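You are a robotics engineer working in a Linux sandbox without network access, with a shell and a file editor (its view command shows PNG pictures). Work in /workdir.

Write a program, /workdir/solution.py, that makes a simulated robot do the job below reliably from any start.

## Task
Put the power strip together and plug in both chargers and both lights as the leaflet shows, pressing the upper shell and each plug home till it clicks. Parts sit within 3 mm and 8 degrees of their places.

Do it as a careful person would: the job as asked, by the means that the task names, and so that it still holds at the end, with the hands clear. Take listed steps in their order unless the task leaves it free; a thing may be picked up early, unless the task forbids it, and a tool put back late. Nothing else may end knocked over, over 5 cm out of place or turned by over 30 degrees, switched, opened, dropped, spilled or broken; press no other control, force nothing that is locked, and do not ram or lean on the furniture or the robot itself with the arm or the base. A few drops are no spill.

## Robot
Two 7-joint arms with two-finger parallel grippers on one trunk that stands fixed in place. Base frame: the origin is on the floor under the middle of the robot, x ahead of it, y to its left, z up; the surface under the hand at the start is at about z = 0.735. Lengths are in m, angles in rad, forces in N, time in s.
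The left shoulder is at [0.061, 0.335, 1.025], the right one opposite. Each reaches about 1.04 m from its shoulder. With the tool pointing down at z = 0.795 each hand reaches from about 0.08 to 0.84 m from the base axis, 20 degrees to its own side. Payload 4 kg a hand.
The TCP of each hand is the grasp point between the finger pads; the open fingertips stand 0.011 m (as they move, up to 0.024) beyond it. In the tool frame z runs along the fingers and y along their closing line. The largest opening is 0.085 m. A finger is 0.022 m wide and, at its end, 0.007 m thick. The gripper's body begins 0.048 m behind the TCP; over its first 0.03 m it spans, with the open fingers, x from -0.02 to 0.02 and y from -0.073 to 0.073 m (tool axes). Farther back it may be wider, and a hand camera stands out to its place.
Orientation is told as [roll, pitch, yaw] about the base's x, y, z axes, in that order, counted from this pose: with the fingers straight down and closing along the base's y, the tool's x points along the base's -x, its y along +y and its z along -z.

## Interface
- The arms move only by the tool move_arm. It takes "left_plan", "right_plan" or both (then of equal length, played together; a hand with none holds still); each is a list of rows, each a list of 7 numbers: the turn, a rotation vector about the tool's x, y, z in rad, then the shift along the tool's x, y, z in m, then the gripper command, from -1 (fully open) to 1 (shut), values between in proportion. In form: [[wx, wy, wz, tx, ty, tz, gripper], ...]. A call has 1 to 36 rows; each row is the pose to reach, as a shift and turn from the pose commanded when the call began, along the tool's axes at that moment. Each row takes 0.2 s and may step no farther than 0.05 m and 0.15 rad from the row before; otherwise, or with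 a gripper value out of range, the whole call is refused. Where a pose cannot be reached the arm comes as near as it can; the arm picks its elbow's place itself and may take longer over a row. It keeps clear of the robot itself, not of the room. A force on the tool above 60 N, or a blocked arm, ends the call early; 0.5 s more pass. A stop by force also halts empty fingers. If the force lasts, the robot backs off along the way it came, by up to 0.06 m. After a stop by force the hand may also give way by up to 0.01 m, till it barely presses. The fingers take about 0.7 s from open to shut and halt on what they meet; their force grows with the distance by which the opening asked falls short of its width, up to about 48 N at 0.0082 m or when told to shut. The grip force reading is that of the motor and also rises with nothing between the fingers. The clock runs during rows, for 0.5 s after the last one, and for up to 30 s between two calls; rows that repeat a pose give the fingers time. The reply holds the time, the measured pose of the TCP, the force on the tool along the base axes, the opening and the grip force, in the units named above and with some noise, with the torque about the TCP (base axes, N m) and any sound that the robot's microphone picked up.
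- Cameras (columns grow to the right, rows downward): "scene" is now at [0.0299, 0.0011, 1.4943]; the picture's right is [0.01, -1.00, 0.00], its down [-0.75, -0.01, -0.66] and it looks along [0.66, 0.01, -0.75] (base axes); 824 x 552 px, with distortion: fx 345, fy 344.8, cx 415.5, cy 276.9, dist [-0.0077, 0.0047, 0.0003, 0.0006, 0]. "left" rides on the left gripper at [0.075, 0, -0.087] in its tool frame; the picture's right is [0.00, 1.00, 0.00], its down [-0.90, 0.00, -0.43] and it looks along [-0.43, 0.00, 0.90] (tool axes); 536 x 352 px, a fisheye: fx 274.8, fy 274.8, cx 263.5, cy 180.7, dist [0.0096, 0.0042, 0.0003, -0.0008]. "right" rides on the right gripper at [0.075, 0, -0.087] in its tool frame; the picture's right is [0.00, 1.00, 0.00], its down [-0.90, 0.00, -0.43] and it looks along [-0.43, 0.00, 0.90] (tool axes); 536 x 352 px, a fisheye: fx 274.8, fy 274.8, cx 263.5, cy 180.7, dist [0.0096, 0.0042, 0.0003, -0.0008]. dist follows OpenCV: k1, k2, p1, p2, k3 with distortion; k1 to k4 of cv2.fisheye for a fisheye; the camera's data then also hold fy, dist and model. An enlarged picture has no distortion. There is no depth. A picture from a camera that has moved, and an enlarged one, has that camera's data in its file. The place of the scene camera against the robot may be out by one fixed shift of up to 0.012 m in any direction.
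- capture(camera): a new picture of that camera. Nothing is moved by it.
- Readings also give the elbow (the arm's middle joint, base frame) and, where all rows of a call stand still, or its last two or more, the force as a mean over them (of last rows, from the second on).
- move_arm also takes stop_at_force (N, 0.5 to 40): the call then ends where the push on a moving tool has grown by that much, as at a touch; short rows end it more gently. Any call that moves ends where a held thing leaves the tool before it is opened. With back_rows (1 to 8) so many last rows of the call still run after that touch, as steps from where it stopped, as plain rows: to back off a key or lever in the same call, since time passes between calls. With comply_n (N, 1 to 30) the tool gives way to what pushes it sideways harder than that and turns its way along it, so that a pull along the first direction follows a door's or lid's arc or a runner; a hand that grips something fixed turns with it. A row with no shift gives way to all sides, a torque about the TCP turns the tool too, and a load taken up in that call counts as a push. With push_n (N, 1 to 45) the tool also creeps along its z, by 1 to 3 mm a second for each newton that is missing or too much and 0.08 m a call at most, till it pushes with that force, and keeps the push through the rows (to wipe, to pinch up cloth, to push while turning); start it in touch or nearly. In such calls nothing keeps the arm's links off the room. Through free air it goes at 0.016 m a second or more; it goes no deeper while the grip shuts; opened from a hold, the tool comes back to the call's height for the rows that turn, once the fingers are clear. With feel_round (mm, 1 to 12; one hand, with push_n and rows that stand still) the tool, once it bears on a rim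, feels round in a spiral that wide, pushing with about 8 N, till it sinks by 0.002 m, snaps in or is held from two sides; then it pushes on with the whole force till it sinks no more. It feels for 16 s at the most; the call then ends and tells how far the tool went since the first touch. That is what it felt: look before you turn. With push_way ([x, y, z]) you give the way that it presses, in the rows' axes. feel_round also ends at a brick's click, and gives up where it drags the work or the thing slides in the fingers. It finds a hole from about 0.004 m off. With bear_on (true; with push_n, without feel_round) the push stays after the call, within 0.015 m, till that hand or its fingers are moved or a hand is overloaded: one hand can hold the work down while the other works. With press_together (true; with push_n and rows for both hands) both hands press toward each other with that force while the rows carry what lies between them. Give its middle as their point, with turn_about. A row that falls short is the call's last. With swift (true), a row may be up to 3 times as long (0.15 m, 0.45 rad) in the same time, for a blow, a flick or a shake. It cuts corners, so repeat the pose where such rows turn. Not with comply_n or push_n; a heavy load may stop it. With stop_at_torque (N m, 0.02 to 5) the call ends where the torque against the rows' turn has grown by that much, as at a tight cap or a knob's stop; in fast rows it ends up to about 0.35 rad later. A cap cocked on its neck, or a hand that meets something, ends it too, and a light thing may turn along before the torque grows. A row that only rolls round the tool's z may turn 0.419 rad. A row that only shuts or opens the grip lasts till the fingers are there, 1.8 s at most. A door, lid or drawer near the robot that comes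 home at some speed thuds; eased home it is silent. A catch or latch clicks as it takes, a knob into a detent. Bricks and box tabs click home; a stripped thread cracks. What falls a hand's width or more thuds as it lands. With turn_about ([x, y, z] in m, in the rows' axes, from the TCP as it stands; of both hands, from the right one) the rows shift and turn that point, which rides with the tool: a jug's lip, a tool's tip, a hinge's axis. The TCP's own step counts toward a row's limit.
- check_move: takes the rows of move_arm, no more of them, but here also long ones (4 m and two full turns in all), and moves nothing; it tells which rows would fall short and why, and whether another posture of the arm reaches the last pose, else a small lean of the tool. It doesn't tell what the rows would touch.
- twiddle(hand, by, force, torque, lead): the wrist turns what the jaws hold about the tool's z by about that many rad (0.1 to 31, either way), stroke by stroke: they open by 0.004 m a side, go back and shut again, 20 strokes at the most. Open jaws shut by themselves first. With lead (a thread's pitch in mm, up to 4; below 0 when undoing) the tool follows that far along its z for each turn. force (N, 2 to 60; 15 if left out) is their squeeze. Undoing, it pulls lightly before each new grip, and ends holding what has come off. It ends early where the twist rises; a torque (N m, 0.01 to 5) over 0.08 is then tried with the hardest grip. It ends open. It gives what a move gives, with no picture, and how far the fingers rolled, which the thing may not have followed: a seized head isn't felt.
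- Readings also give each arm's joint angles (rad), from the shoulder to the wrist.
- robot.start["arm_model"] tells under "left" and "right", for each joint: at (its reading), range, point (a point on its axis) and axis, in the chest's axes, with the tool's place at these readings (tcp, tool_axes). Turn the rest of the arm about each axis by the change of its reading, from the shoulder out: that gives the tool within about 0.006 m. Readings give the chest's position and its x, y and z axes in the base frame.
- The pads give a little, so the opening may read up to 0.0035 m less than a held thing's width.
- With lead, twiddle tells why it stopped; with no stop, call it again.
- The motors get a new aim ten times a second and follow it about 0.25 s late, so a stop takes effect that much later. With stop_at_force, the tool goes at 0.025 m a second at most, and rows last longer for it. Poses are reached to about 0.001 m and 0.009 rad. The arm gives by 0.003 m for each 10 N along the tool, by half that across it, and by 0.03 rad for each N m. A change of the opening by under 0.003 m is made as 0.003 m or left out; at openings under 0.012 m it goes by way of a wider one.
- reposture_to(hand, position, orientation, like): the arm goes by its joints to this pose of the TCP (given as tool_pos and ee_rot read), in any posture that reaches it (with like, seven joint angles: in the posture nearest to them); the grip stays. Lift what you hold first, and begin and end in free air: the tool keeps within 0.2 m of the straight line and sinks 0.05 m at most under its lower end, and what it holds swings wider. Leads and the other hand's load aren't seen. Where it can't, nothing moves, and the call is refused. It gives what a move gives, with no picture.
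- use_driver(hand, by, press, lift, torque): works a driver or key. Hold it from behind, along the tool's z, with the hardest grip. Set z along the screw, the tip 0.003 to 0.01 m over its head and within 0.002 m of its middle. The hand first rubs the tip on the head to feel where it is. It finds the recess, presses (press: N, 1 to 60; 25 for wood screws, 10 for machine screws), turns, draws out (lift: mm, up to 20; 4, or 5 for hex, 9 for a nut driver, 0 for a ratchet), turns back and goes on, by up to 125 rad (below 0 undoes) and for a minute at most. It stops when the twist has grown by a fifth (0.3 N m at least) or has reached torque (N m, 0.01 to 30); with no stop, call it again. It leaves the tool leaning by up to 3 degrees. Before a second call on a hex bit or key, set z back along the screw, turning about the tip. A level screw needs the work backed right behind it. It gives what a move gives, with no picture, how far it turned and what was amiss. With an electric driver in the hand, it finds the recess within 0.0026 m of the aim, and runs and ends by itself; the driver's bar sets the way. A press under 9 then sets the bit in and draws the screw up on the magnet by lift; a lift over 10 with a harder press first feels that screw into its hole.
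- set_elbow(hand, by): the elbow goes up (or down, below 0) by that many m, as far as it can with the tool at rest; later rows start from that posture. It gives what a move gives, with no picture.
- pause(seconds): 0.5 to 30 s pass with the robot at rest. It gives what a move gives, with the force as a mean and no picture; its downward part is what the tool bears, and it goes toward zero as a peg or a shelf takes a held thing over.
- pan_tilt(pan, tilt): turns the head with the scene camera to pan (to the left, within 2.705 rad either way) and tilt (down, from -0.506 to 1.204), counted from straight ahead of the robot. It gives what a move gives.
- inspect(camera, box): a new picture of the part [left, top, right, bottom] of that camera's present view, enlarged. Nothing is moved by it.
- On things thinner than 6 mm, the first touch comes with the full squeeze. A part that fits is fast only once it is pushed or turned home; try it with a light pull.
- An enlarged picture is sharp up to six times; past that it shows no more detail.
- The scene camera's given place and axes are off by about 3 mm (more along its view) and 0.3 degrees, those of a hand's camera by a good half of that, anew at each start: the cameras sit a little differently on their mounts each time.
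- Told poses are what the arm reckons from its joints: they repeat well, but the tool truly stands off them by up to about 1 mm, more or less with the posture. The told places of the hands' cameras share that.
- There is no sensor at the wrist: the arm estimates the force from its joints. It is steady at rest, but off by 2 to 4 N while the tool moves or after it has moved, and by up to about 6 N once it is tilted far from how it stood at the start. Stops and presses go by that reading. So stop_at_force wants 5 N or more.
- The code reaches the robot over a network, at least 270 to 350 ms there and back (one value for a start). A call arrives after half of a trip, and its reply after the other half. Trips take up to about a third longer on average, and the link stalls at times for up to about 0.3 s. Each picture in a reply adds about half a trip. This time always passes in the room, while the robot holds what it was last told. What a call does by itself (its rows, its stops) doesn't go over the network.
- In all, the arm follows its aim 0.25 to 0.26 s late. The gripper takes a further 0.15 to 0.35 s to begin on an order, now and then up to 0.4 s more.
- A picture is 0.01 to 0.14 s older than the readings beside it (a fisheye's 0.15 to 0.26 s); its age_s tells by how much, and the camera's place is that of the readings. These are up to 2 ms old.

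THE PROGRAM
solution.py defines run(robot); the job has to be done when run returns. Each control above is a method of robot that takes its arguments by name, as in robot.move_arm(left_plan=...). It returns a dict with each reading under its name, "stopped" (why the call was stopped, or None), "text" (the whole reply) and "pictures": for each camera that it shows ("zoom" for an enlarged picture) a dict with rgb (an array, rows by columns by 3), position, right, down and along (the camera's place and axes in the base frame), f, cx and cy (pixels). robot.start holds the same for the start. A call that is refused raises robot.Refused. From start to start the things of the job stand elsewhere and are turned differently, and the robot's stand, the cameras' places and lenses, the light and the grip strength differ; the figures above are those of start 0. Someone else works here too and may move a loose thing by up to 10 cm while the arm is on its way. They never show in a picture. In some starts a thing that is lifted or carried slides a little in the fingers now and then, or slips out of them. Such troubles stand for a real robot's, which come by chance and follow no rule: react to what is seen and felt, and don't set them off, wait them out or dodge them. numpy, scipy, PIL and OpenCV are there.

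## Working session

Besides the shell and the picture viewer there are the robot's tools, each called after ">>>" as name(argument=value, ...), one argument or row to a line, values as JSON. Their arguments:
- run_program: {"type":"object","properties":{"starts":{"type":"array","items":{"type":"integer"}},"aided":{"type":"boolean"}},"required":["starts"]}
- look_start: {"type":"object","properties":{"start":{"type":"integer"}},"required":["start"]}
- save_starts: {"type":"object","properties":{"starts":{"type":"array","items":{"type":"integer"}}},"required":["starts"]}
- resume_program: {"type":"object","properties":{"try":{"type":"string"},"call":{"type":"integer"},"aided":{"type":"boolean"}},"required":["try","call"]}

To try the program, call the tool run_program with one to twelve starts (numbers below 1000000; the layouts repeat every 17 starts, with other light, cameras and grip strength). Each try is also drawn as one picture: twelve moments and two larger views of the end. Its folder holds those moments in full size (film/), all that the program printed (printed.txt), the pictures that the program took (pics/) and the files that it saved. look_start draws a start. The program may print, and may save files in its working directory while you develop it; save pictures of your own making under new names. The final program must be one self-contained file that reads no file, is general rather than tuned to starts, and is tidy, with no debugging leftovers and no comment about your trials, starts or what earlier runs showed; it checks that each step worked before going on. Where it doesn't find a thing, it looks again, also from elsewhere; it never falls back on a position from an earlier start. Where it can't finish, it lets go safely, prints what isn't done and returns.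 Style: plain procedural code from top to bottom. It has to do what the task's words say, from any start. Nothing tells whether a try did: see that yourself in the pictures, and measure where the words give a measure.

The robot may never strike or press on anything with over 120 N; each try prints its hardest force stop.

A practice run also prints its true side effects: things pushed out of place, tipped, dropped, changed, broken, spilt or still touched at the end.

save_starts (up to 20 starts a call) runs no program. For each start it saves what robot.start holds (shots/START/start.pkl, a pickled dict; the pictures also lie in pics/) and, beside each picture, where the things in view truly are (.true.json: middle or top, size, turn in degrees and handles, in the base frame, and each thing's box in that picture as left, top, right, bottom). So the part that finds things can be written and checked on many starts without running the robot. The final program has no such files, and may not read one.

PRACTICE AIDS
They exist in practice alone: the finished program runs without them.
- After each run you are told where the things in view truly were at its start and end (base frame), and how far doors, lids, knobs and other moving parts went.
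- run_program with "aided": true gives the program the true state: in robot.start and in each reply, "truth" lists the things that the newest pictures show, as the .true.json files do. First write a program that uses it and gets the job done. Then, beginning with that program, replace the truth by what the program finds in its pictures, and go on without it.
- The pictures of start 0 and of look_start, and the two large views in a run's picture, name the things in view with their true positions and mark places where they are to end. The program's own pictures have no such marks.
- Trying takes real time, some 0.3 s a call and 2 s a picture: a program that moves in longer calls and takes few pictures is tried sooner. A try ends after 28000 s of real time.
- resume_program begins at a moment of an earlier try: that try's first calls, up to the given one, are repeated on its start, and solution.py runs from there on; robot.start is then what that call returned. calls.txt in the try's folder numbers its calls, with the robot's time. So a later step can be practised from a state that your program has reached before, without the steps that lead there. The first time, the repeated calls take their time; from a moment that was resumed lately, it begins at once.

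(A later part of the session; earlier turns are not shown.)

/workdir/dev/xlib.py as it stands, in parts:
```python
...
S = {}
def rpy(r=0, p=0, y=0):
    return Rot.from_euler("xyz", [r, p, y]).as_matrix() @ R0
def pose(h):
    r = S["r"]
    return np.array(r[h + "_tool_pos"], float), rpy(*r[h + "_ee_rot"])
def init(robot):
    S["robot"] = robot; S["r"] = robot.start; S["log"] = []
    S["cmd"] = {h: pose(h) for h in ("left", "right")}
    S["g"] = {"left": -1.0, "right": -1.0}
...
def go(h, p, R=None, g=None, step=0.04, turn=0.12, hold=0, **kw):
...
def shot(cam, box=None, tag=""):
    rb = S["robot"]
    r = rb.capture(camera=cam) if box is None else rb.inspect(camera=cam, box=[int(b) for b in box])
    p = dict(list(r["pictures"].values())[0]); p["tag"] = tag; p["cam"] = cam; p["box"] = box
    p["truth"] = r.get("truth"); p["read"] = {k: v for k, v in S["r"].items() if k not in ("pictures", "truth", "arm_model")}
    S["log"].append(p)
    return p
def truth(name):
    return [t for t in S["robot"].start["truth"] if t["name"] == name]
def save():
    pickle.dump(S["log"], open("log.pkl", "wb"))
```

```bash
cd /workdir; head -c 3000 runs/004_start8/printed.txt; ls runs/004_start8 runs/004_start8/pics
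```

```text
left t=2.1 cmd [0.66 0.11 0.86] err mm [0.4 0.7 0.7] rot [0.004 0.002 0.004] F [0.2, 0.8, 0.5] w 0.0851 0.0 stop None [] J [0.016, 1.148, -1.044, 0.92, 0.918, 1.457, 2.358]
clock: 2.1
left_tool_pos: [0.6604, 0.1107, 0.8607]
left_ee_rot: [0.004, 0.002, 0.004]
left_wrist_force: [0.2, 0.8, 0.5]
left_torque: [0.04, -0.13, -0.12]
left_grip_width: 0.0851
left_gripper_force: 0.0
left_joint angles: [0.016, 1.148, -1.044, 0.92, 0.918, 1.457, 2.358]
left_elbow: [0.4421, 0.3331, 1.202]
right_tool_pos: [0.4995, -0.2128, 1.0366]
right_ee_rot: [0.0, -0.002, 0.0]
right_wrist_force: [0.0, 0.8, -0.2]
right_torque: [0.0, -0.11, 0.04]
right_grip_width: 0.0851
right_gripper_force: 0.1
right_joint angles: [-0.375, 0.572, -1.086, 1.419, 0.504, 1.447, 2.438]
right_elbow: [0.265, -0.4202, 1.3809]
left joints allow a turn about the tool's z of: [0.698, -6.109]
chest position: [-0.0001, 0.0002, 1.0249]
chest axes: [[1.0, 0.0, 0.0], [0.0, 1.0, -0.0001], [0.0, 0.0001, 1.0]]
head pan, tilt: [-0.017, 0.834]
dict_keys(['stopped', 'text', 'clock', 'left_tool_pos', 'left_ee_rot', 'left_wrist_force', 'left_torque', 'left_grip_width', 'left_gripper_force', 'left_joint angles', 'left_elbow', 'right_tool_pos', 'right_ee_rot', 'right_wrist_force', 'right_torque', 'right_grip_width', 'right_gripper_force', 'right_joint angles', 'right_elbow', "left joints allow a turn about the tool's z of", 'chest position', 'chest axes', 'head pan, tilt', 'truth', 'pictures'])
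left t=3.1 cmd [0.66 0.11 0.86] err mm [0.  0.2 0.7] rot [0.    0.    0.002] F [-0.7, 0.3, 0.8] w 0.0851 0.1 stop None [] J [0.01, 1.147, -1.045, 0.93, 0.918, 1.449, 2.356]
1.72 times; it has an f, cx and cy of its own dict_keys(['stopped', 'text', '1.72 times; it has an f, cx and cy of its own', 'truth', 'pictures']) {'position': array([0.5847, 0.1099, 0.9488]), 'right': array([-0.0021,  1.    , -0.    ]), 'down': array([0.9026, 0.0019, 0.4304]), 'along': array([ 4.304e-01,  8.000e-04, -9.026e-01]), 'f': 471.4, 'cx': 266.6, 'cy': 336.4, 'age_s': 0.215}
left t=5.1 cmd [0.685 0.14  0.8  ] err mm [-0.4  0.2  0.4] rot [-0.002  0.002  0.   ] F [0.1, -0.6, 1.1] w 0.0851 0.1 stop None [] J [-0.024, 1.237, -1.004, 0.908, 0.948, 1.37, 2.419]
left t=6.9 cmd [0.685 0.08  0.8  ] err mm [-0.1  0.1 -0.1] rot [0. 0. 0.] F [1.0, 0.3, -0.8] w 0.0851 0.1 stop None [] J [0.106, 1.278, -1.009, 0.777, 0.96, 1.421, 2.391]
left t=9.3 cmd [0.685 0.02  0.8  ] err mm [0.7 0.9 1.6] rot [0.    0.    0.002] F [0.1, -1.1, -0.6] w 0.0851 0.0 stop None [] J [0.258, 1.323, -0.984, 0.579, 0.944, 1.482, 2.407]
left t=12.0 cmd [ 0.685 -0.05   0.8  ] err mm [-0.3  1.5  0.4] rot [-0.002 -0.002  0.002] F [0.1, -0.2, 0.2] w 0.0851 0.0 stop None [] J [0.539, 1.461, -0.941, 0.031, 0.939, 1.66, 2.576]
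left t=13.6 cmd [ 0.685 -0.05   0.84 ] err mm [ -0.7   1.7 -19. ] rot [-0.003 -0.007 -0.   ] F [0.6, 0.4, 0.0] w 0.0851 0.0 stop None [] J [0.541, 1.435, -0.937, 0.026, 0.934, 1.684, 2.58]
left t=17.4 cmd [0.61 0.04 0.84] err mm [ 29.2 -35.4 -20.4] rot [-0.009 -0.003  0.runs/004_start8:
calls.txt
film
film.png
log.pkl
pics
printed.txt
solution.py

runs/004_start8/pics:
000_left.json
000_left.png
000_right.json
000_right.png
000_scene.json
000_scene.png
003_left.json
003_left.png
004_zoom.json
004_zoom.png
007_zoom.json
007_zoom.png
009_zoom.json
009_zoom.png
011_zoom.json
011_zoom.png
014_zoom.json
014_zoom.png
019_left.json
019_left.png
020_zoom.json
020_zoom.png
```

```bash
cd /workdir; cat > dev/mont.py <<'EOF'
import sys,cv2,numpy as np
def mont(ims,cols,out='/tmp/a.png',scale=1.0):
    h=max(i.shape[0] for i in ims); w=max(i.shape[1] for i in ims)
    ims=[cv2.copyMakeBorder(i,0,h-i.shape[0]+2,0,w-i.shape[1]+2,cv2.BORDER_CONSTANT) for i in ims]
    while len(ims)%cols: ims.append(ims[0]*0)
    g=np.vstack([np.hstack(ims[i:i+cols]) for i in range(0,len(ims),cols)])
    if scale!=1: g=cv2.resize(g,None,fx=scale,fy=scale,interpolation=cv2.INTER_AREA if scale<1 else cv2.INTER_CUBIC)
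    cv2.imwrite(out,g)
if __name__=='__main__':
    mont([cv2.imread(f) for f in sys.argv[3:]],int(sys.argv[1]),scale=float(sys.argv[2]))
EOF
cd runs/004_start8/pics; python3 /workdir/dev/mont.py 2 1 003_left.png 004_zoom.png 007_zoom.png 009_zoom.png 011_zoom.png 014_zoom.png; python3 -c "
import cv2;print(cv2.imread('007_zoom.png').shape)"; cat 007_zoom.json
```

```text
(536, 536, 3)
{"position": [0.6094, 0.1401, 0.888], "right": [-0.0029, 1.0, -0.0002], "down": [0.9031, 0.0027, 0.4294], "along": [0.4294, 0.0011, -0.9031], "f": 486.9, "cx": 270.4, "cy": 469.7, "age_s": 0.201}
```

View /tmp/a.png

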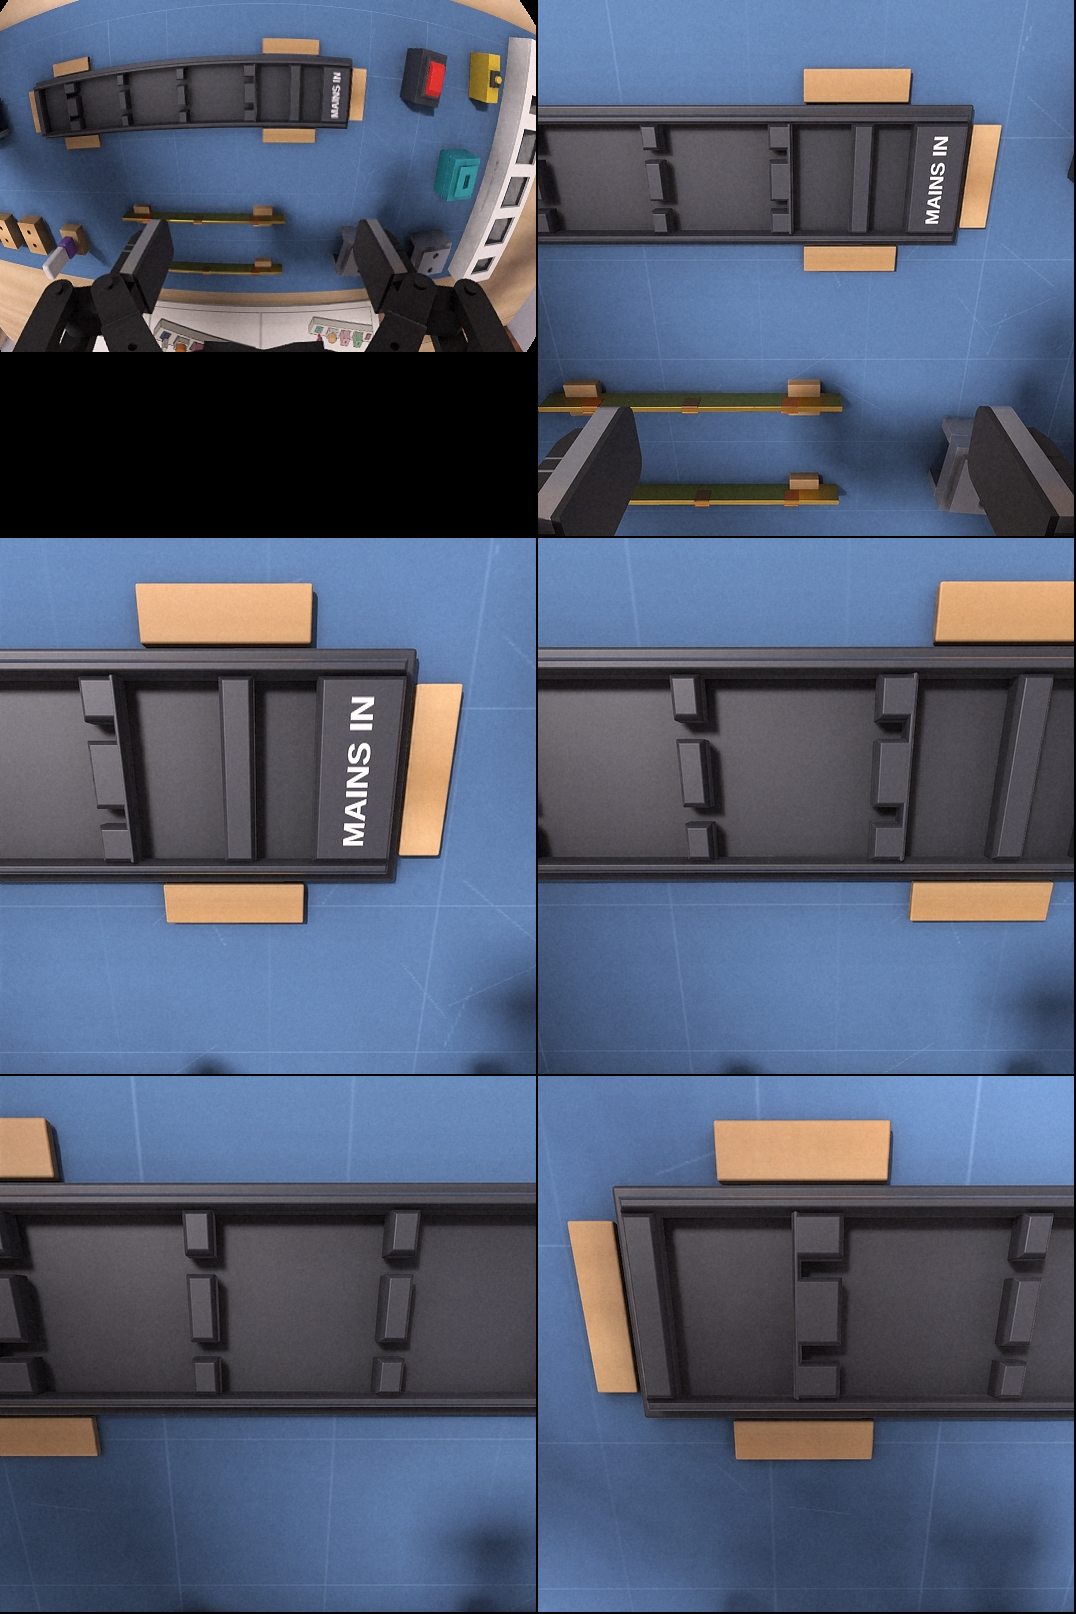

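```bash
cd /workdir; cat >> dev/xlib.py <<'EOF'
CAMP = np.array([0.075, 0, -0.087])
CAMR = np.array([[0, 1, 0], [-0.9032, 0, -0.4292], [-0.4292, 0, 0.9032]])
def aim(h, X, half, tag=""):
    p, R = pose(h)
    v = CAMR @ (R.T @ (np.array(X) - p) - CAMP)
    th = np.arctan2(np.hypot(v[0], v[1]), v[2]); ph = np.arctan2(v[1], v[0])
    u = 263.5 + 274.8 * th * np.cos(ph); w = 180.7 + 274.8 * th * np.sin(ph)
    s = 274.8 * half / np.linalg.norm(v)
    return shot(h, [max(0, u - s), max(0, w - s), min(535, u + s), min(351, w + s)], tag)
def look(h, X, yaw, back, up, half, tag=""):
    """camera `back` behind and `up` above X"""
    R = rpy(0, 0, yaw)
    fwd = np.array([np.cos(yaw), np.sin(yaw), 0])
    p = np.array(X) - fwd * back + [0, 0, up] - R @ CAMP
    r = go(h, p, R, hold=2)
    q, Q = pose(h)
    if np.linalg.norm(q - p) > 0.004: S["cmd"][h] = (q, Q)
    return aim(h, X, half, tag)
EOF
cat dev/xlib.py > solution.py; cat >> solution.py <<'EOF'
def run(robot):
    init(robot)
    y0 = truth("lower shell")[0]["centre"][1]
    go("right", [0.45, -0.4, 1.0], rpy())
    H = np.pi / 2
    go("left", [0.55, y0 + 0.2, 0.9], rpy())
    parts = [("breaker", [0.58, y0 + 0.255, 0.762]), ("rocker", [0.59, y0 + 0.19, 0.762]), ("usb", [0.67, y0 + 0.245, 0.76]), ("insert", [0.75, y0 + 0.16, 0.76])]
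    for n, X in parts:
        look("left", X, 0, 0.08, 0.14, 0.035, n + "_y0")
    for n, X in parts[:3][::-1]:
        look("left", X, 0, 0.0, 0.14, 0.035, n + "_top")
    for n, X in parts:
        look("left", X, H, 0.09, 0.14, 0.035, n + "_y90")
    look("left", parts[3][1], H, 0.0, 0.14, 0.035, "insert_top")
    for dy in (-0.05, 0.05):
        look("left", [0.715, y0 + 0.015 + dy, 0.75], 2 * H, 0.04, 0.14, 0.04, "bar")
    for x in (0.56, 0.63, 0.70, 0.77):
        look("left", [x, y0 + 0.325, 0.773], H, 0.0, 0.14, 0.045, "upper_top")
    look("left", [0.54, y0 + 0.325, 0.76], 0, 0.09, 0.14, 0.04, "upper_end")
    look("left", [0.67, y0 + 0.325, 0.76], H, 0.11, 0.14, 0.05, "upper_side")
    for dy in (0.11, 0.06, 0.01, -0.04, -0.08, -0.12):
        look("left", [0.61, y0 + dy, 0.752], H, 0.0, 0.135, 0.04, "shell_top")
    go("left", [0.45, 0.35, 1.0], rpy(0, 0, H))
    go("right", [0.55, y0 - 0.25, 0.9], rpy())
    for n in ("green travel charger", "pink travel charger", "orange night light", "purple stick lamp"):
        X = truth(n)[0]["centre"]
        look("right", X, 0, 0.09, 0.15, 0.04, n + "_y0")
    for n in ("green travel charger", "pink travel charger", "orange night light", "purple stick lamp"):
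        X = truth(n)[0]["centre"]
        look("right", X, H, 0.09, 0.15, 0.04, n + "_y90")
        look("right", X, H, 0.0, 0.15, 0.04, n + "_top")
    for dy in (-0.2, -0.27, -0.32):
        look("right", [0.75, y0 + dy, 0.755], H, 0.0, 0.155, 0.04, "holder")
    save()
EOF
```

```text
(no output)
```

>>> run_program(
  starts=[13],
  aided=true,
)

```text
start 13: the program crashed; ended at 104 s after 70 calls; force stops 0; side effects: none; picture: runs/005_start13/film.png
truly, at the start (base frame, m): brass contact bar middle [0.715, 0.055, 0.751], turned -90.0 degrees; brass contact bar middle [0.775, 0.055, 0.751], turned -90.0 degrees; overload breaker middle [0.58, 0.295, 0.76], turned -84.0 degrees; rocker module middle [0.59, 0.23, 0.761], turned -95.0 degrees; charging module middle [0.67, 0.285, 0.759], turned -86.0 degrees; socket insert middle [0.76, 0.28, 0.759], turned -87.0 degrees; socket insert middle [0.75, 0.2, 0.759], turned -96.0 degrees; socket insert middle [0.626, -0.271, 0.759], turned 179.0 degrees; upper shell middle [0.67, 0.365, 0.759], turned 0.0 degrees; green travel charger middle [0.75, -0.22, 0.773], turned -90.0 degrees; pink travel charger middle [0.558, -0.235, 0.756], turned -58.0 degrees; orange night light middle [0.8, -0.254, 0.759], turned -163.0 degrees; purple stick lamp middle [0.75, -0.095, 0.777], turned -90.0 degrees; lower shell middle [0.61, 0.04, 0.75], turned -90.0 degrees; blue work board middle [0.67, 0.04, 0.748], turned -90.0 degrees
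truly, at the end (base frame, m): brass contact bar middle [0.715, 0.055, 0.751], turned -90.0 degrees; brass contact bar middle [0.775, 0.055, 0.751], turned -90.0 degrees; overload breaker middle [0.58, 0.295, 0.76], turned -84.0 degrees; rocker module middle [0.59, 0.23, 0.761], turned -95.0 degrees; charging module middle [0.67, 0.285, 0.759], turned -86.0 degrees; socket insert middle [0.76, 0.28, 0.759], turned -87.0 degrees; socket insert middle [0.75, 0.2, 0.759], turned -96.0 degrees; socket insert middle [0.626, -0.271, 0.759], turned 179.0 degrees; upper shell middle [0.67, 0.365, 0.759], turned 0.0 degrees; green travel charger middle [0.75, -0.22, 0.773], turned -90.0 degrees; pink travel charger middle [0.558, -0.235, 0.756], turned -58.0 degrees; orange night light middle [0.8, -0.254, 0.759], turned -163.0 degrees; purple stick lamp middle [0.75, -0.095, 0.777], turned -90.0 degrees; blue work board middle [0.67, 0.04, 0.748], turned -90.0 degrees; lower shell middle [0.61, 0.04, 0.75], turned -90.0 degrees; power strip leaflet middle [0.945, 0.04, 0.868], turned -90.0 degrees
1] rot [0. 0. 0.] F [-1.3, -0.6, -2.5] w 0.0853 0.1 stop None [] J [-0.237, 0.759, -0.845, 1.499, 0.599, 1.155, 2.424]
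right t=85.3 cmd [ 0.735 -0.22   0.836] err mm [0.2 0.7 0.8] rot [0. 0. 0.] F [-1.3, 0.0, -1.9] w 0.0853 0.1 stop None [] J [-0.023, 1.194, -0.73, 0.656, 0.675, 1.438, 2.74]
right t=88.2 cmd [ 0.543 -0.235  0.819] err mm [0.4 0.4 0.6] rot [ 0.     0.    -0.002] F [-1.5, -0.9, -0.4] w 0.0853 0.0 stop None [] J [-0.265, 0.848, -0.78, 1.635, 0.702, 0.958, 2.374]
right t=93.2 cmd [ 0.785 -0.254  0.822] err mm [-1.1  0.  -0.4] rot [ 0.    -0.002  0.   ] F [0.8, 0.2, -1.8] w 0.0853 0.1 stop None [] J [0.098, 1.414, -0.318, 0.042, 0.318, 1.686, 3.03]
right t=96.0 cmd [ 0.735 -0.095  0.84 ] err mm [0.2 0.9 0.8] rot [0. 0. 0.] F [-0.3, -1.2, -0.9] w 0.0853 0.0 stop None [] J [0.305, 1.271, -0.218, 0.311, 0.208, 1.566, 2.77]
right t=99.8 cmd [ 0.75  -0.235  0.836] err mm [-10.7  98.9   3.2] rot [ 0.    -0.004 -1.112] F [0.0, -0.2, -1.2] w 0.0853 0.0 stop None [] J [0.112, 1.429, -1.662, 0.431, 1.597, 1.735, 3.054]
right t=101.5 cmd [ 0.75  -0.145  0.836] err mm [-11.3   8.8   2.3] rot [-0.    -0.005 -1.096] F [0.2, -0.4, -0.6] w 0.0853 0.0 stop None [] J [0.108, 1.442, -1.714, 0.443, 1.648, 1.747, 3.063]
right t=103.3 cmd [ 0.558 -0.25   0.819] err mm [155.   96.8  16.8] rot [ 0.009 -0.005 -0.952] F [-0.1, -1.2, -1.6] w 0.0853 0.0 stop None [] J [-0.023, 1.478, -1.799, 0.73, 1.681, 1.782, 3.056]
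Traceback (most recent call last):
  File "solution.py", line 95, in run
    look("right", X, H, 0.09, 0.15, 0.04, n + "_y90")
    ~~~~^^^^^^^^^^^^^^^^^^^^^^^^^^^^^^^^^^^^^^^^^^^^^
  File "solution.py", line 65, in look
    return aim(h, X, half, tag)
  File "solution.py", line 56, in aim
    return shot(h, [max(0, u - s), max(0, w - s), min(535, u + s), min(351, w + s)], tag)
  File "solution.py", line 39, in shot
    r = rb.capture(camera=cam) if box is None else rb.inspect(camera=cam, box=[int(b) for b in box])
                                                   ~~~~~~~~~~^^^^^^^^^^^^^^^^^^^^^^^^^^^^^^^^^^^^^^^
Refused: -32 is not a number from 0 to 352
```

```bash
cd /workdir; ls runs
```

```text
002_start8
003_start5
004_start8
005_start13
```

```bash
cd /workdir/runs/005_start13/pics; ls *zoom.png | tr '\n' ' '; python3 /workdir/dev/mont.py 4 0.75 $(ls *zoom.png | head -12); cut -c1-110 ../printed.txt | head -30
```

```text
005_zoom.png 007_zoom.png 009_zoom.png 012_zoom.png 014_zoom.png 017_zoom.png 019_zoom.png 022_zoom.png 024_zoom.png 026_zoom.png 029_zoom.png 031_zoom.png 034_zoom.png 036_zoom.png 039_zoom.png 041_zoom.png 043_zoom.png 046_zoom.png 048_zoom.png 051_zoom.png 054_zoom.png 056_zoom.png 058_zoom.png 061_zoom.png 063_zoom.png 065_zoom.png 071_zoom.png 073_zoom.png 076_zoom.png 078_zoom.png 081_zoom.png 083_zoom.png right t=1.7 cmd [ 0.45 -0.4   1.  ] err mm [-0.6  0.3  0.3] rot [ 0.004 -0.001  0.   ] F [1.4, 0.5, -1.4] w 0.
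left t=3.8 cmd [0.55 0.24 0.9 ] err mm [ 0.2  0.5 -0.5] rot [-0.002  0.002 -0.002] F [-0.3, -0.8, -0.7] w 0.08
left t=5.7 cmd [0.575 0.295 0.815] err mm [-1.1  0.1 -0.2] rot [ 0.     0.    -0.002] F [1.0, 0.1, 0.1] w 0.08
left t=7.9 cmd [0.585 0.23  0.815] err mm [-0.7  0.3 -0.1] rot [0. 0. 0.] F [0.9, -0.4, -0.3] w 0.0853 0.0 sto
left t=10.4 cmd [0.665 0.285 0.813] err mm [-0.5  0.5  0.2] rot [ 0.     0.    -0.002] F [-0.5, 0.5, -0.3] w 0
left t=12.8 cmd [0.745 0.2   0.813] err mm [-0.6  0.6 -0.3] rot [ 0.     0.    -0.002] F [-0.2, -0.3, -0.8] w 
left t=15.3 cmd [0.745 0.285 0.813] err mm [-0.4  0.9  0.2] rot [0. 0. 0.] F [1.1, -0.9, -0.1] w 0.0853 0.0 st
left t=17.7 cmd [0.665 0.23  0.815] err mm [-0.9  0.6  0.1] rot [ 0.     0.    -0.002] F [0.6, 0.0, 0.3] w 0.0
left t=20.0 cmd [0.655 0.295 0.815] err mm [-0.8  0.3 -0.1] rot [0. 0. 0.] F [0.5, -0.4, 0.4] w 0.0853 0.0 sto
left t=24.6 cmd [0.58  0.28  0.815] err mm [-0.2  0.   0.6] rot [ 0.    -0.004  0.001] F [0.1, -0.5, 0.0] w 0.
left t=26.8 cmd [0.59  0.215 0.815] err mm [-0.5 -0.1 -0.3] rot [ 0.002 -0.002  0.   ] F [0.3, -0.2, 0.3] w 0.
left t=29.2 cmd [0.67  0.27  0.813] err mm [-0.5  0.4  0.1] rot [ 0.    -0.002  0.001] F [0.3, -1.3, -0.1] w 0
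left t=31.8 cmd [0.75  0.185 0.813] err mm [-0.6  0.2  0.2] rot [ 0.002 -0.002  0.001] F [-0.3, 0.3, 0.6] w 0.
left t=34.2 cmd [0.75  0.275 0.813] err mm [-0.5  0.3 -0.3] rot [ 0.    -0.002  0.001] F [0.8, -0.6, 0.7] w 0.
left t=38.9 cmd [0.68  0.005 0.803] err mm [-0.2  0.8 -0.4] rot [-0.002 -0.     0.006] F [0.5, -1.4, 0.1] w 0.
left t=41.3 cmd [0.68  0.105 0.803] err mm [-0.2  0.4  0. ] rot [-0.004 -0.     0.004] F [-0.8, -1.3, 0.6] w 0
left t=46.0 cmd [0.56  0.44  0.826] err mm [-0.9  0.2 -0.1] rot [-0.002  0.004  0.003] F [0.5, -0.2, 0.9] w 0.
left t=48.3 cmd [0.63  0.44  0.826] err mm [-0.3  0.2 -0.5] rot [-0.002  0.004  0.005] F [0.0, -1.3, 0.2] w 0.
left t=50.5 cmd [0.7   0.44  0.826] err mm [-1.   0.1  0.2] rot [-0.002  0.004  0.005] F [-0.2, -0.3, 0.3] w 0
left t=53.0 cmd [0.77  0.44  0.826] err mm [-1.1  0.7 -0.2] rot [-0.002  0.004  0.005] F [0.1, 0.1, 0.3] w 0.0
left t=57.7 cmd [0.525 0.365 0.813] err mm [-1.   0.4 -0.1] rot [0. 0. 0.] F [1.3, -0.4, 0.5] w 0.0853 0.0 sto
left t=62.4 cmd [0.67  0.33  0.813] err mm [-0.4  0.5 -0. ] rot [-0.005 -0.002  0.003] F [0.5, -0.4, 0.4] w 0.
left t=65.0 cmd [0.61  0.225 0.8  ] err mm [-0.4  0.   0.5] rot [0.002 0.    0.001] F [0.3, -0.4, -0.3] w 0.08
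left t=67.2 cmd [0.61  0.175 0.8  ] err mm [0.4 0.3 0. ] rot [0.002 0.002 0.001] F [0.1, 0.8, -0.7] w 0.0853 0
left t=69.4 cmd [0.61  0.125 0.8  ] err mm [-0.1  0.3 -0.7] rot [0.002 0.002 0.001] F [0.6, -0.8, 1.4] w 0.085
left t=71.6 cmd [0.61  0.075 0.8  ] err mm [-0.3  0.7  0.3] rot [0.002 0.002 0.001] F [-0.3, -0.7, 1.1] w 0.08
left t=73.7 cmd [0.61  0.035 0.8  ] err mm [ 0.   0.1 -0.4] rot [0.002 0.    0.001] F [0.3, 0.2, 1.4] w 0.0853
left t=75.7 cmd [ 0.61  -0.005  0.8  ] err mm [-0.3  0.2  0. ] rot [0.002 0.    0.001] F [0.4, 0.2, 1.2] w 0.0
left t=79.4 cmd [0.45 0.35 1.  ] err mm [-0.8  0.4  0.4] rot [0.    0.    0.001] F [0.8, -0.1, 0.9] w 0.0853 0
right t=82.2 cmd [ 0.55 -0.21  0.9 ] err mm [ 0.6 -0.4  0.1] rot [0. 0. 0.] F [-1.3, -0.6, -2.5] w 0.0853 0.1 
```

View /tmp/a.png

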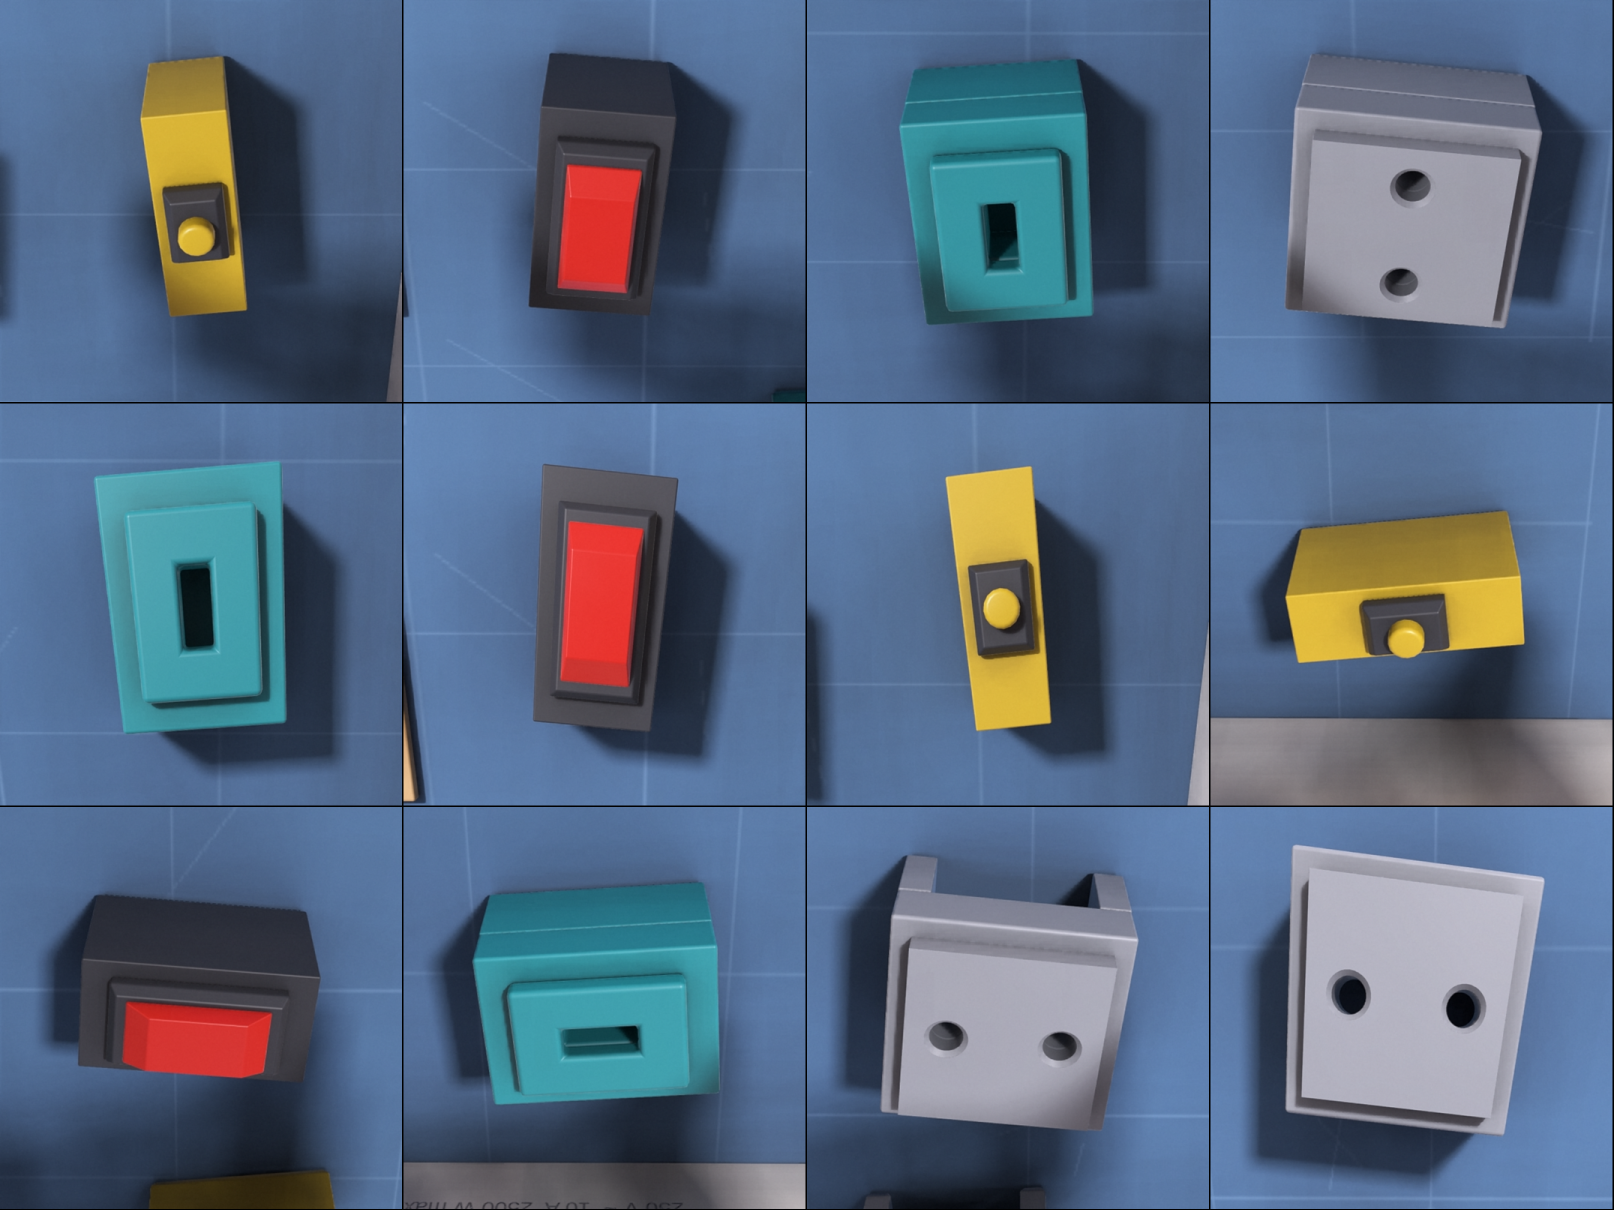

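```bash
cd /workdir/runs/005_start13/pics; python3 /workdir/dev/mont.py 5 0.6 $(ls *zoom.png | tail -20)
```

```text
(no output)
```

View /tmp/a.png

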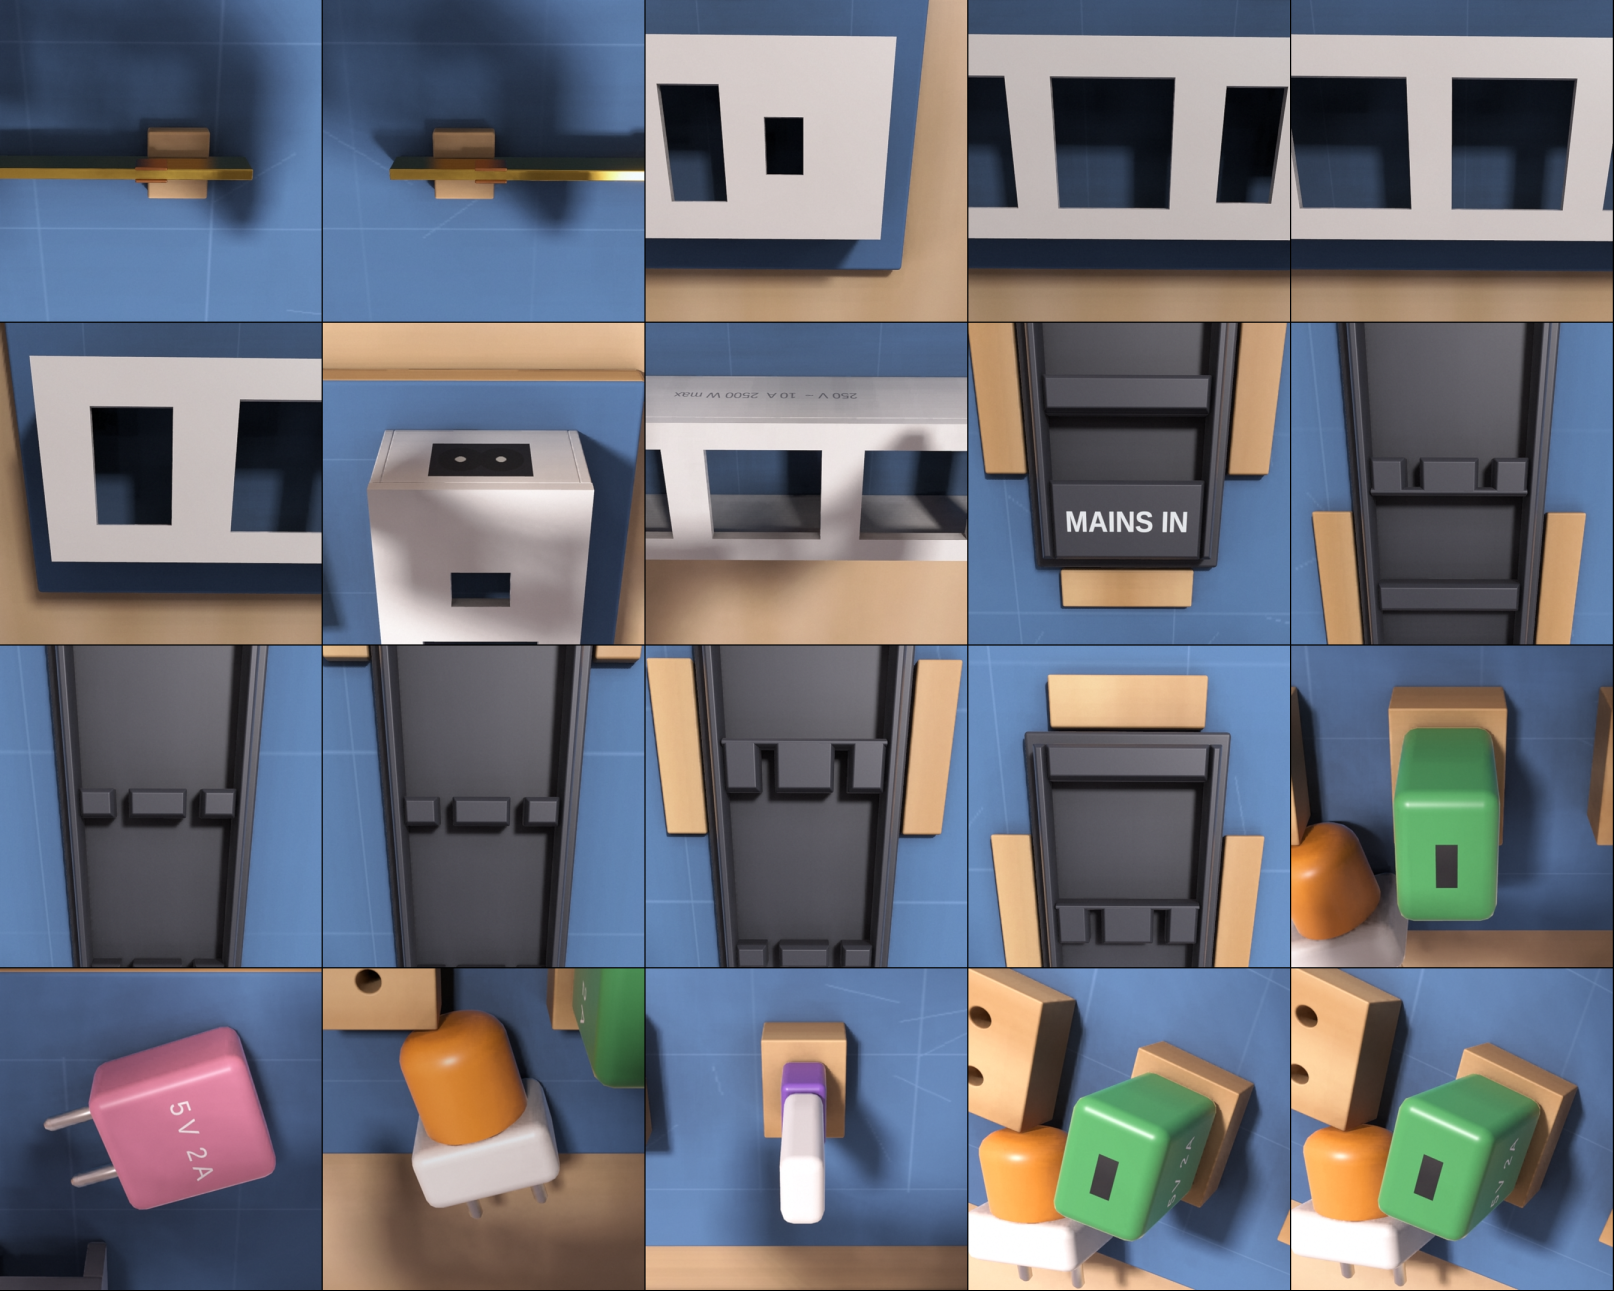

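```bash
cd /workdir; cat > dev/pic.py <<'EOF'
import json,cv2,numpy as np,glob
def load(path):
    d=json.load(open(path.replace('.png','.json')))
    for k in ('position','right','down','along'): d[k]=np.array(d[k],float)
    d['rgb']=cv2.imread(path)[:,:,::-1].copy(); d['path']=path
    return d
def proj(p,X):
    v=(np.asarray(X)-p['position'])@np.array([p['right'],p['down'],p['along']]).T
    return v[...,:2]/v[...,2:]*p['f']+[p['cx'],p['cy']]
def back(p,uv,z):
    d=(uv[0]-p['cx'])/p['f']*p['right']+(uv[1]-p['cy'])/p['f']*p['down']+p['along']
    return p['position']+d*(z-p['position'][2])/d[2]
def rect(p,o,yaw,z,xr,yr,s=10,grid=5,gain=1.0):
    """ortho view in local frame (origin o, yaw deg); xr,yr in mm; local x right, local y up"""
    a=np.radians(yaw); ex=np.array([np.cos(a),np.sin(a),0]); ey=np.array([-np.sin(a),np.cos(a),0])
    xs=np.arange(xr[0]*s,xr[1]*s)/s; ys=np.arange(yr[1]*s,yr[0]*s,-1)/s
    X=np.array([o[0],o[1],z])+xs[None,:,None]*ex*1e-3+ys[:,None,None]*ey*1e-3
    uv=proj(p,X).astype(np.float32)
    im=cv2.remap(p['rgb'],uv[...,0],uv[...,1],cv2.INTER_CUBIC)[:,:,::-1].copy()
    im=np.clip(im*gain,0,255).astype(np.uint8)
    for x in range(int(np.ceil(xr[0])),int(xr[1])):
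        u=int((x-xr[0])*s); L=14 if x%grid==0 else 6
        cv2.line(im,(u,0),(u,L),(0,255,255),1)
        if x%grid==0:
            cv2.putText(im,str(x),(u-10,26),0,0.35,(0,255,255),1)
            for y in range(int(np.ceil(yr[0]/grid))*grid,int(yr[1]),grid): cv2.circle(im,(u,int((yr[1]-y)*s)),1,(0,255,0),-1)
    for y in range(int(np.ceil(yr[0])),int(yr[1])):
        v=int((yr[1]-y)*s); L=14 if y%grid==0 else 6
        cv2.line(im,(0,v),(L,v),(0,255,255),1)
        if y%grid==0: cv2.putText(im,str(y),(16,v+4),0,0.35,(0,255,255),1)
    return im
EOF
cat > /tmp/t.py <<'EOF'
import sys; sys.path.insert(0,'/workdir/dev')
from pic import *; from mont import mont
d='/workdir/runs/005_start13/pics/'
o=[0.61,0.04]
ims=[]
for f,c in (('051',-110),('054',-62),('056',-10),('058',40),('061',80),('063',115)):
    ims.append(rect(load(d+f+'_zoom.png'),o,-90,0.756,(c-34,c+34),(-20,44),s=8,gain=1.6))
mont(ims,3)
EOF
python3 /tmp/t.py
```

```text
(no output)
```

View /tmp/a.png

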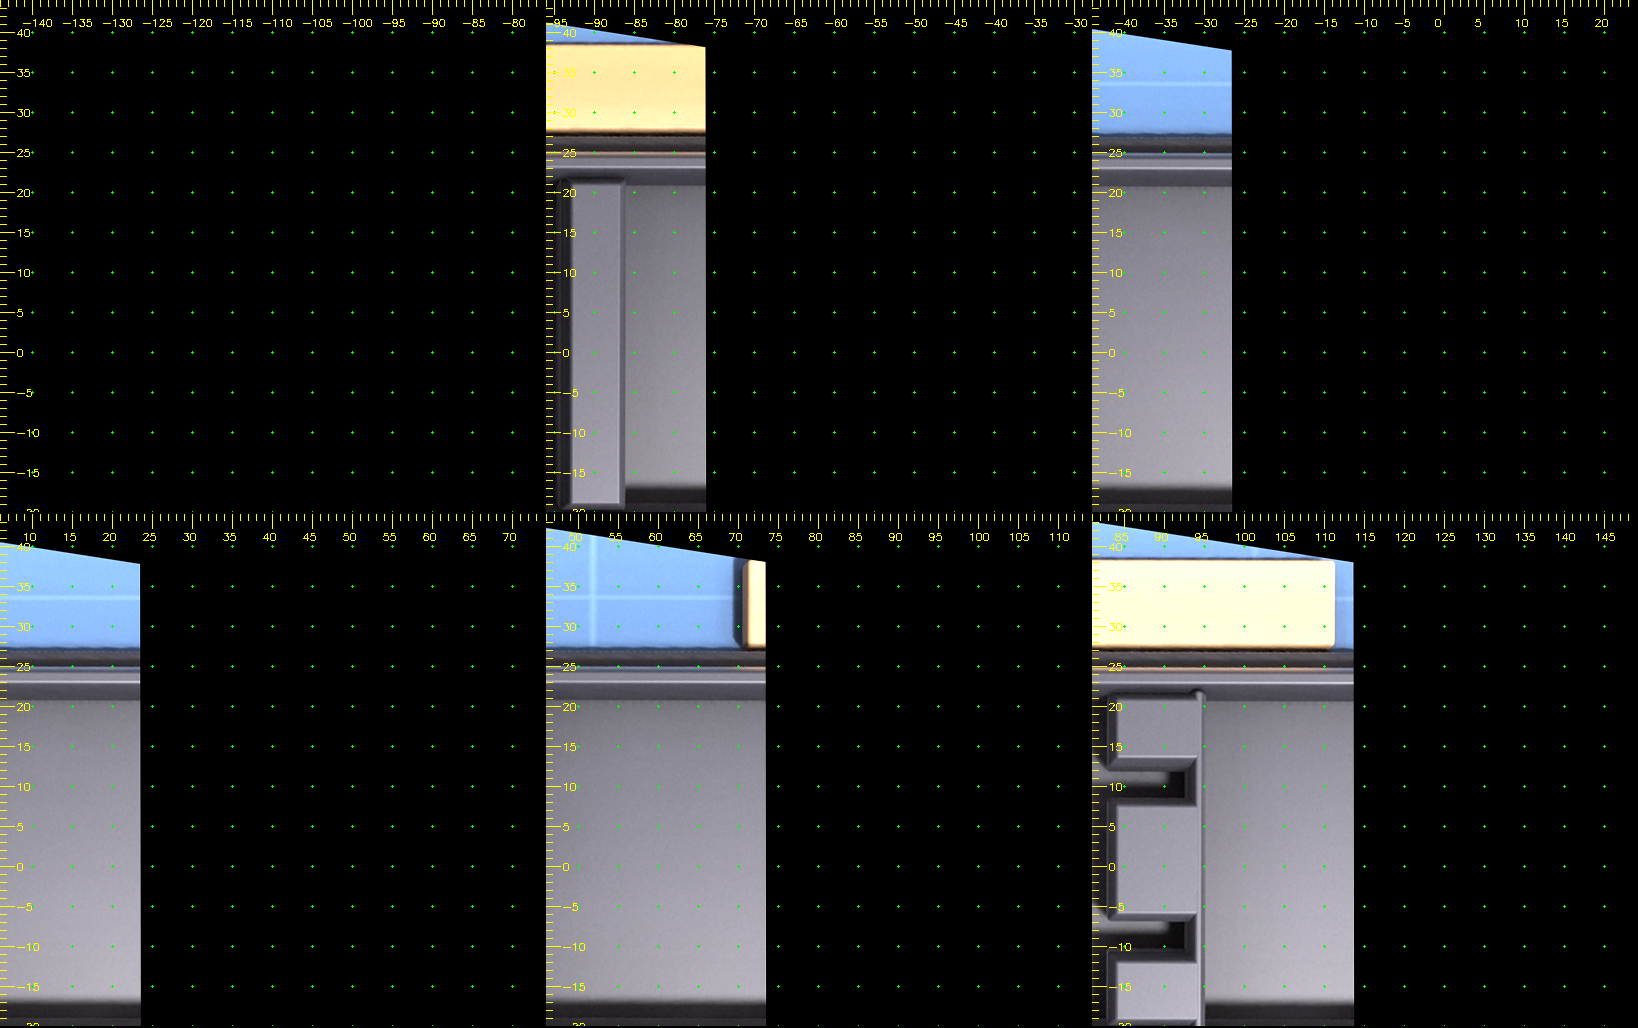

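```bash
cd /workdir; cat > /tmp/t.py <<'EOF'
import sys; sys.path.insert(0,'/workdir/dev')
from pic import *; from mont import mont
d='/workdir/runs/005_start13/pics/'
o=[0.61,0.04]
ims=[]
for f,c in (('054',-115),('056',-65),('058',-10),('061',40),('063',85),('065',122)):
    ims.append(rect(load(d+f+'_zoom.png'),o,-90,0.756,(c-33,c+33),(-15,43),s=8,gain=1.25))
mont(ims,3)
EOF
python3 /tmp/t.py
```

```text
(no output)
```

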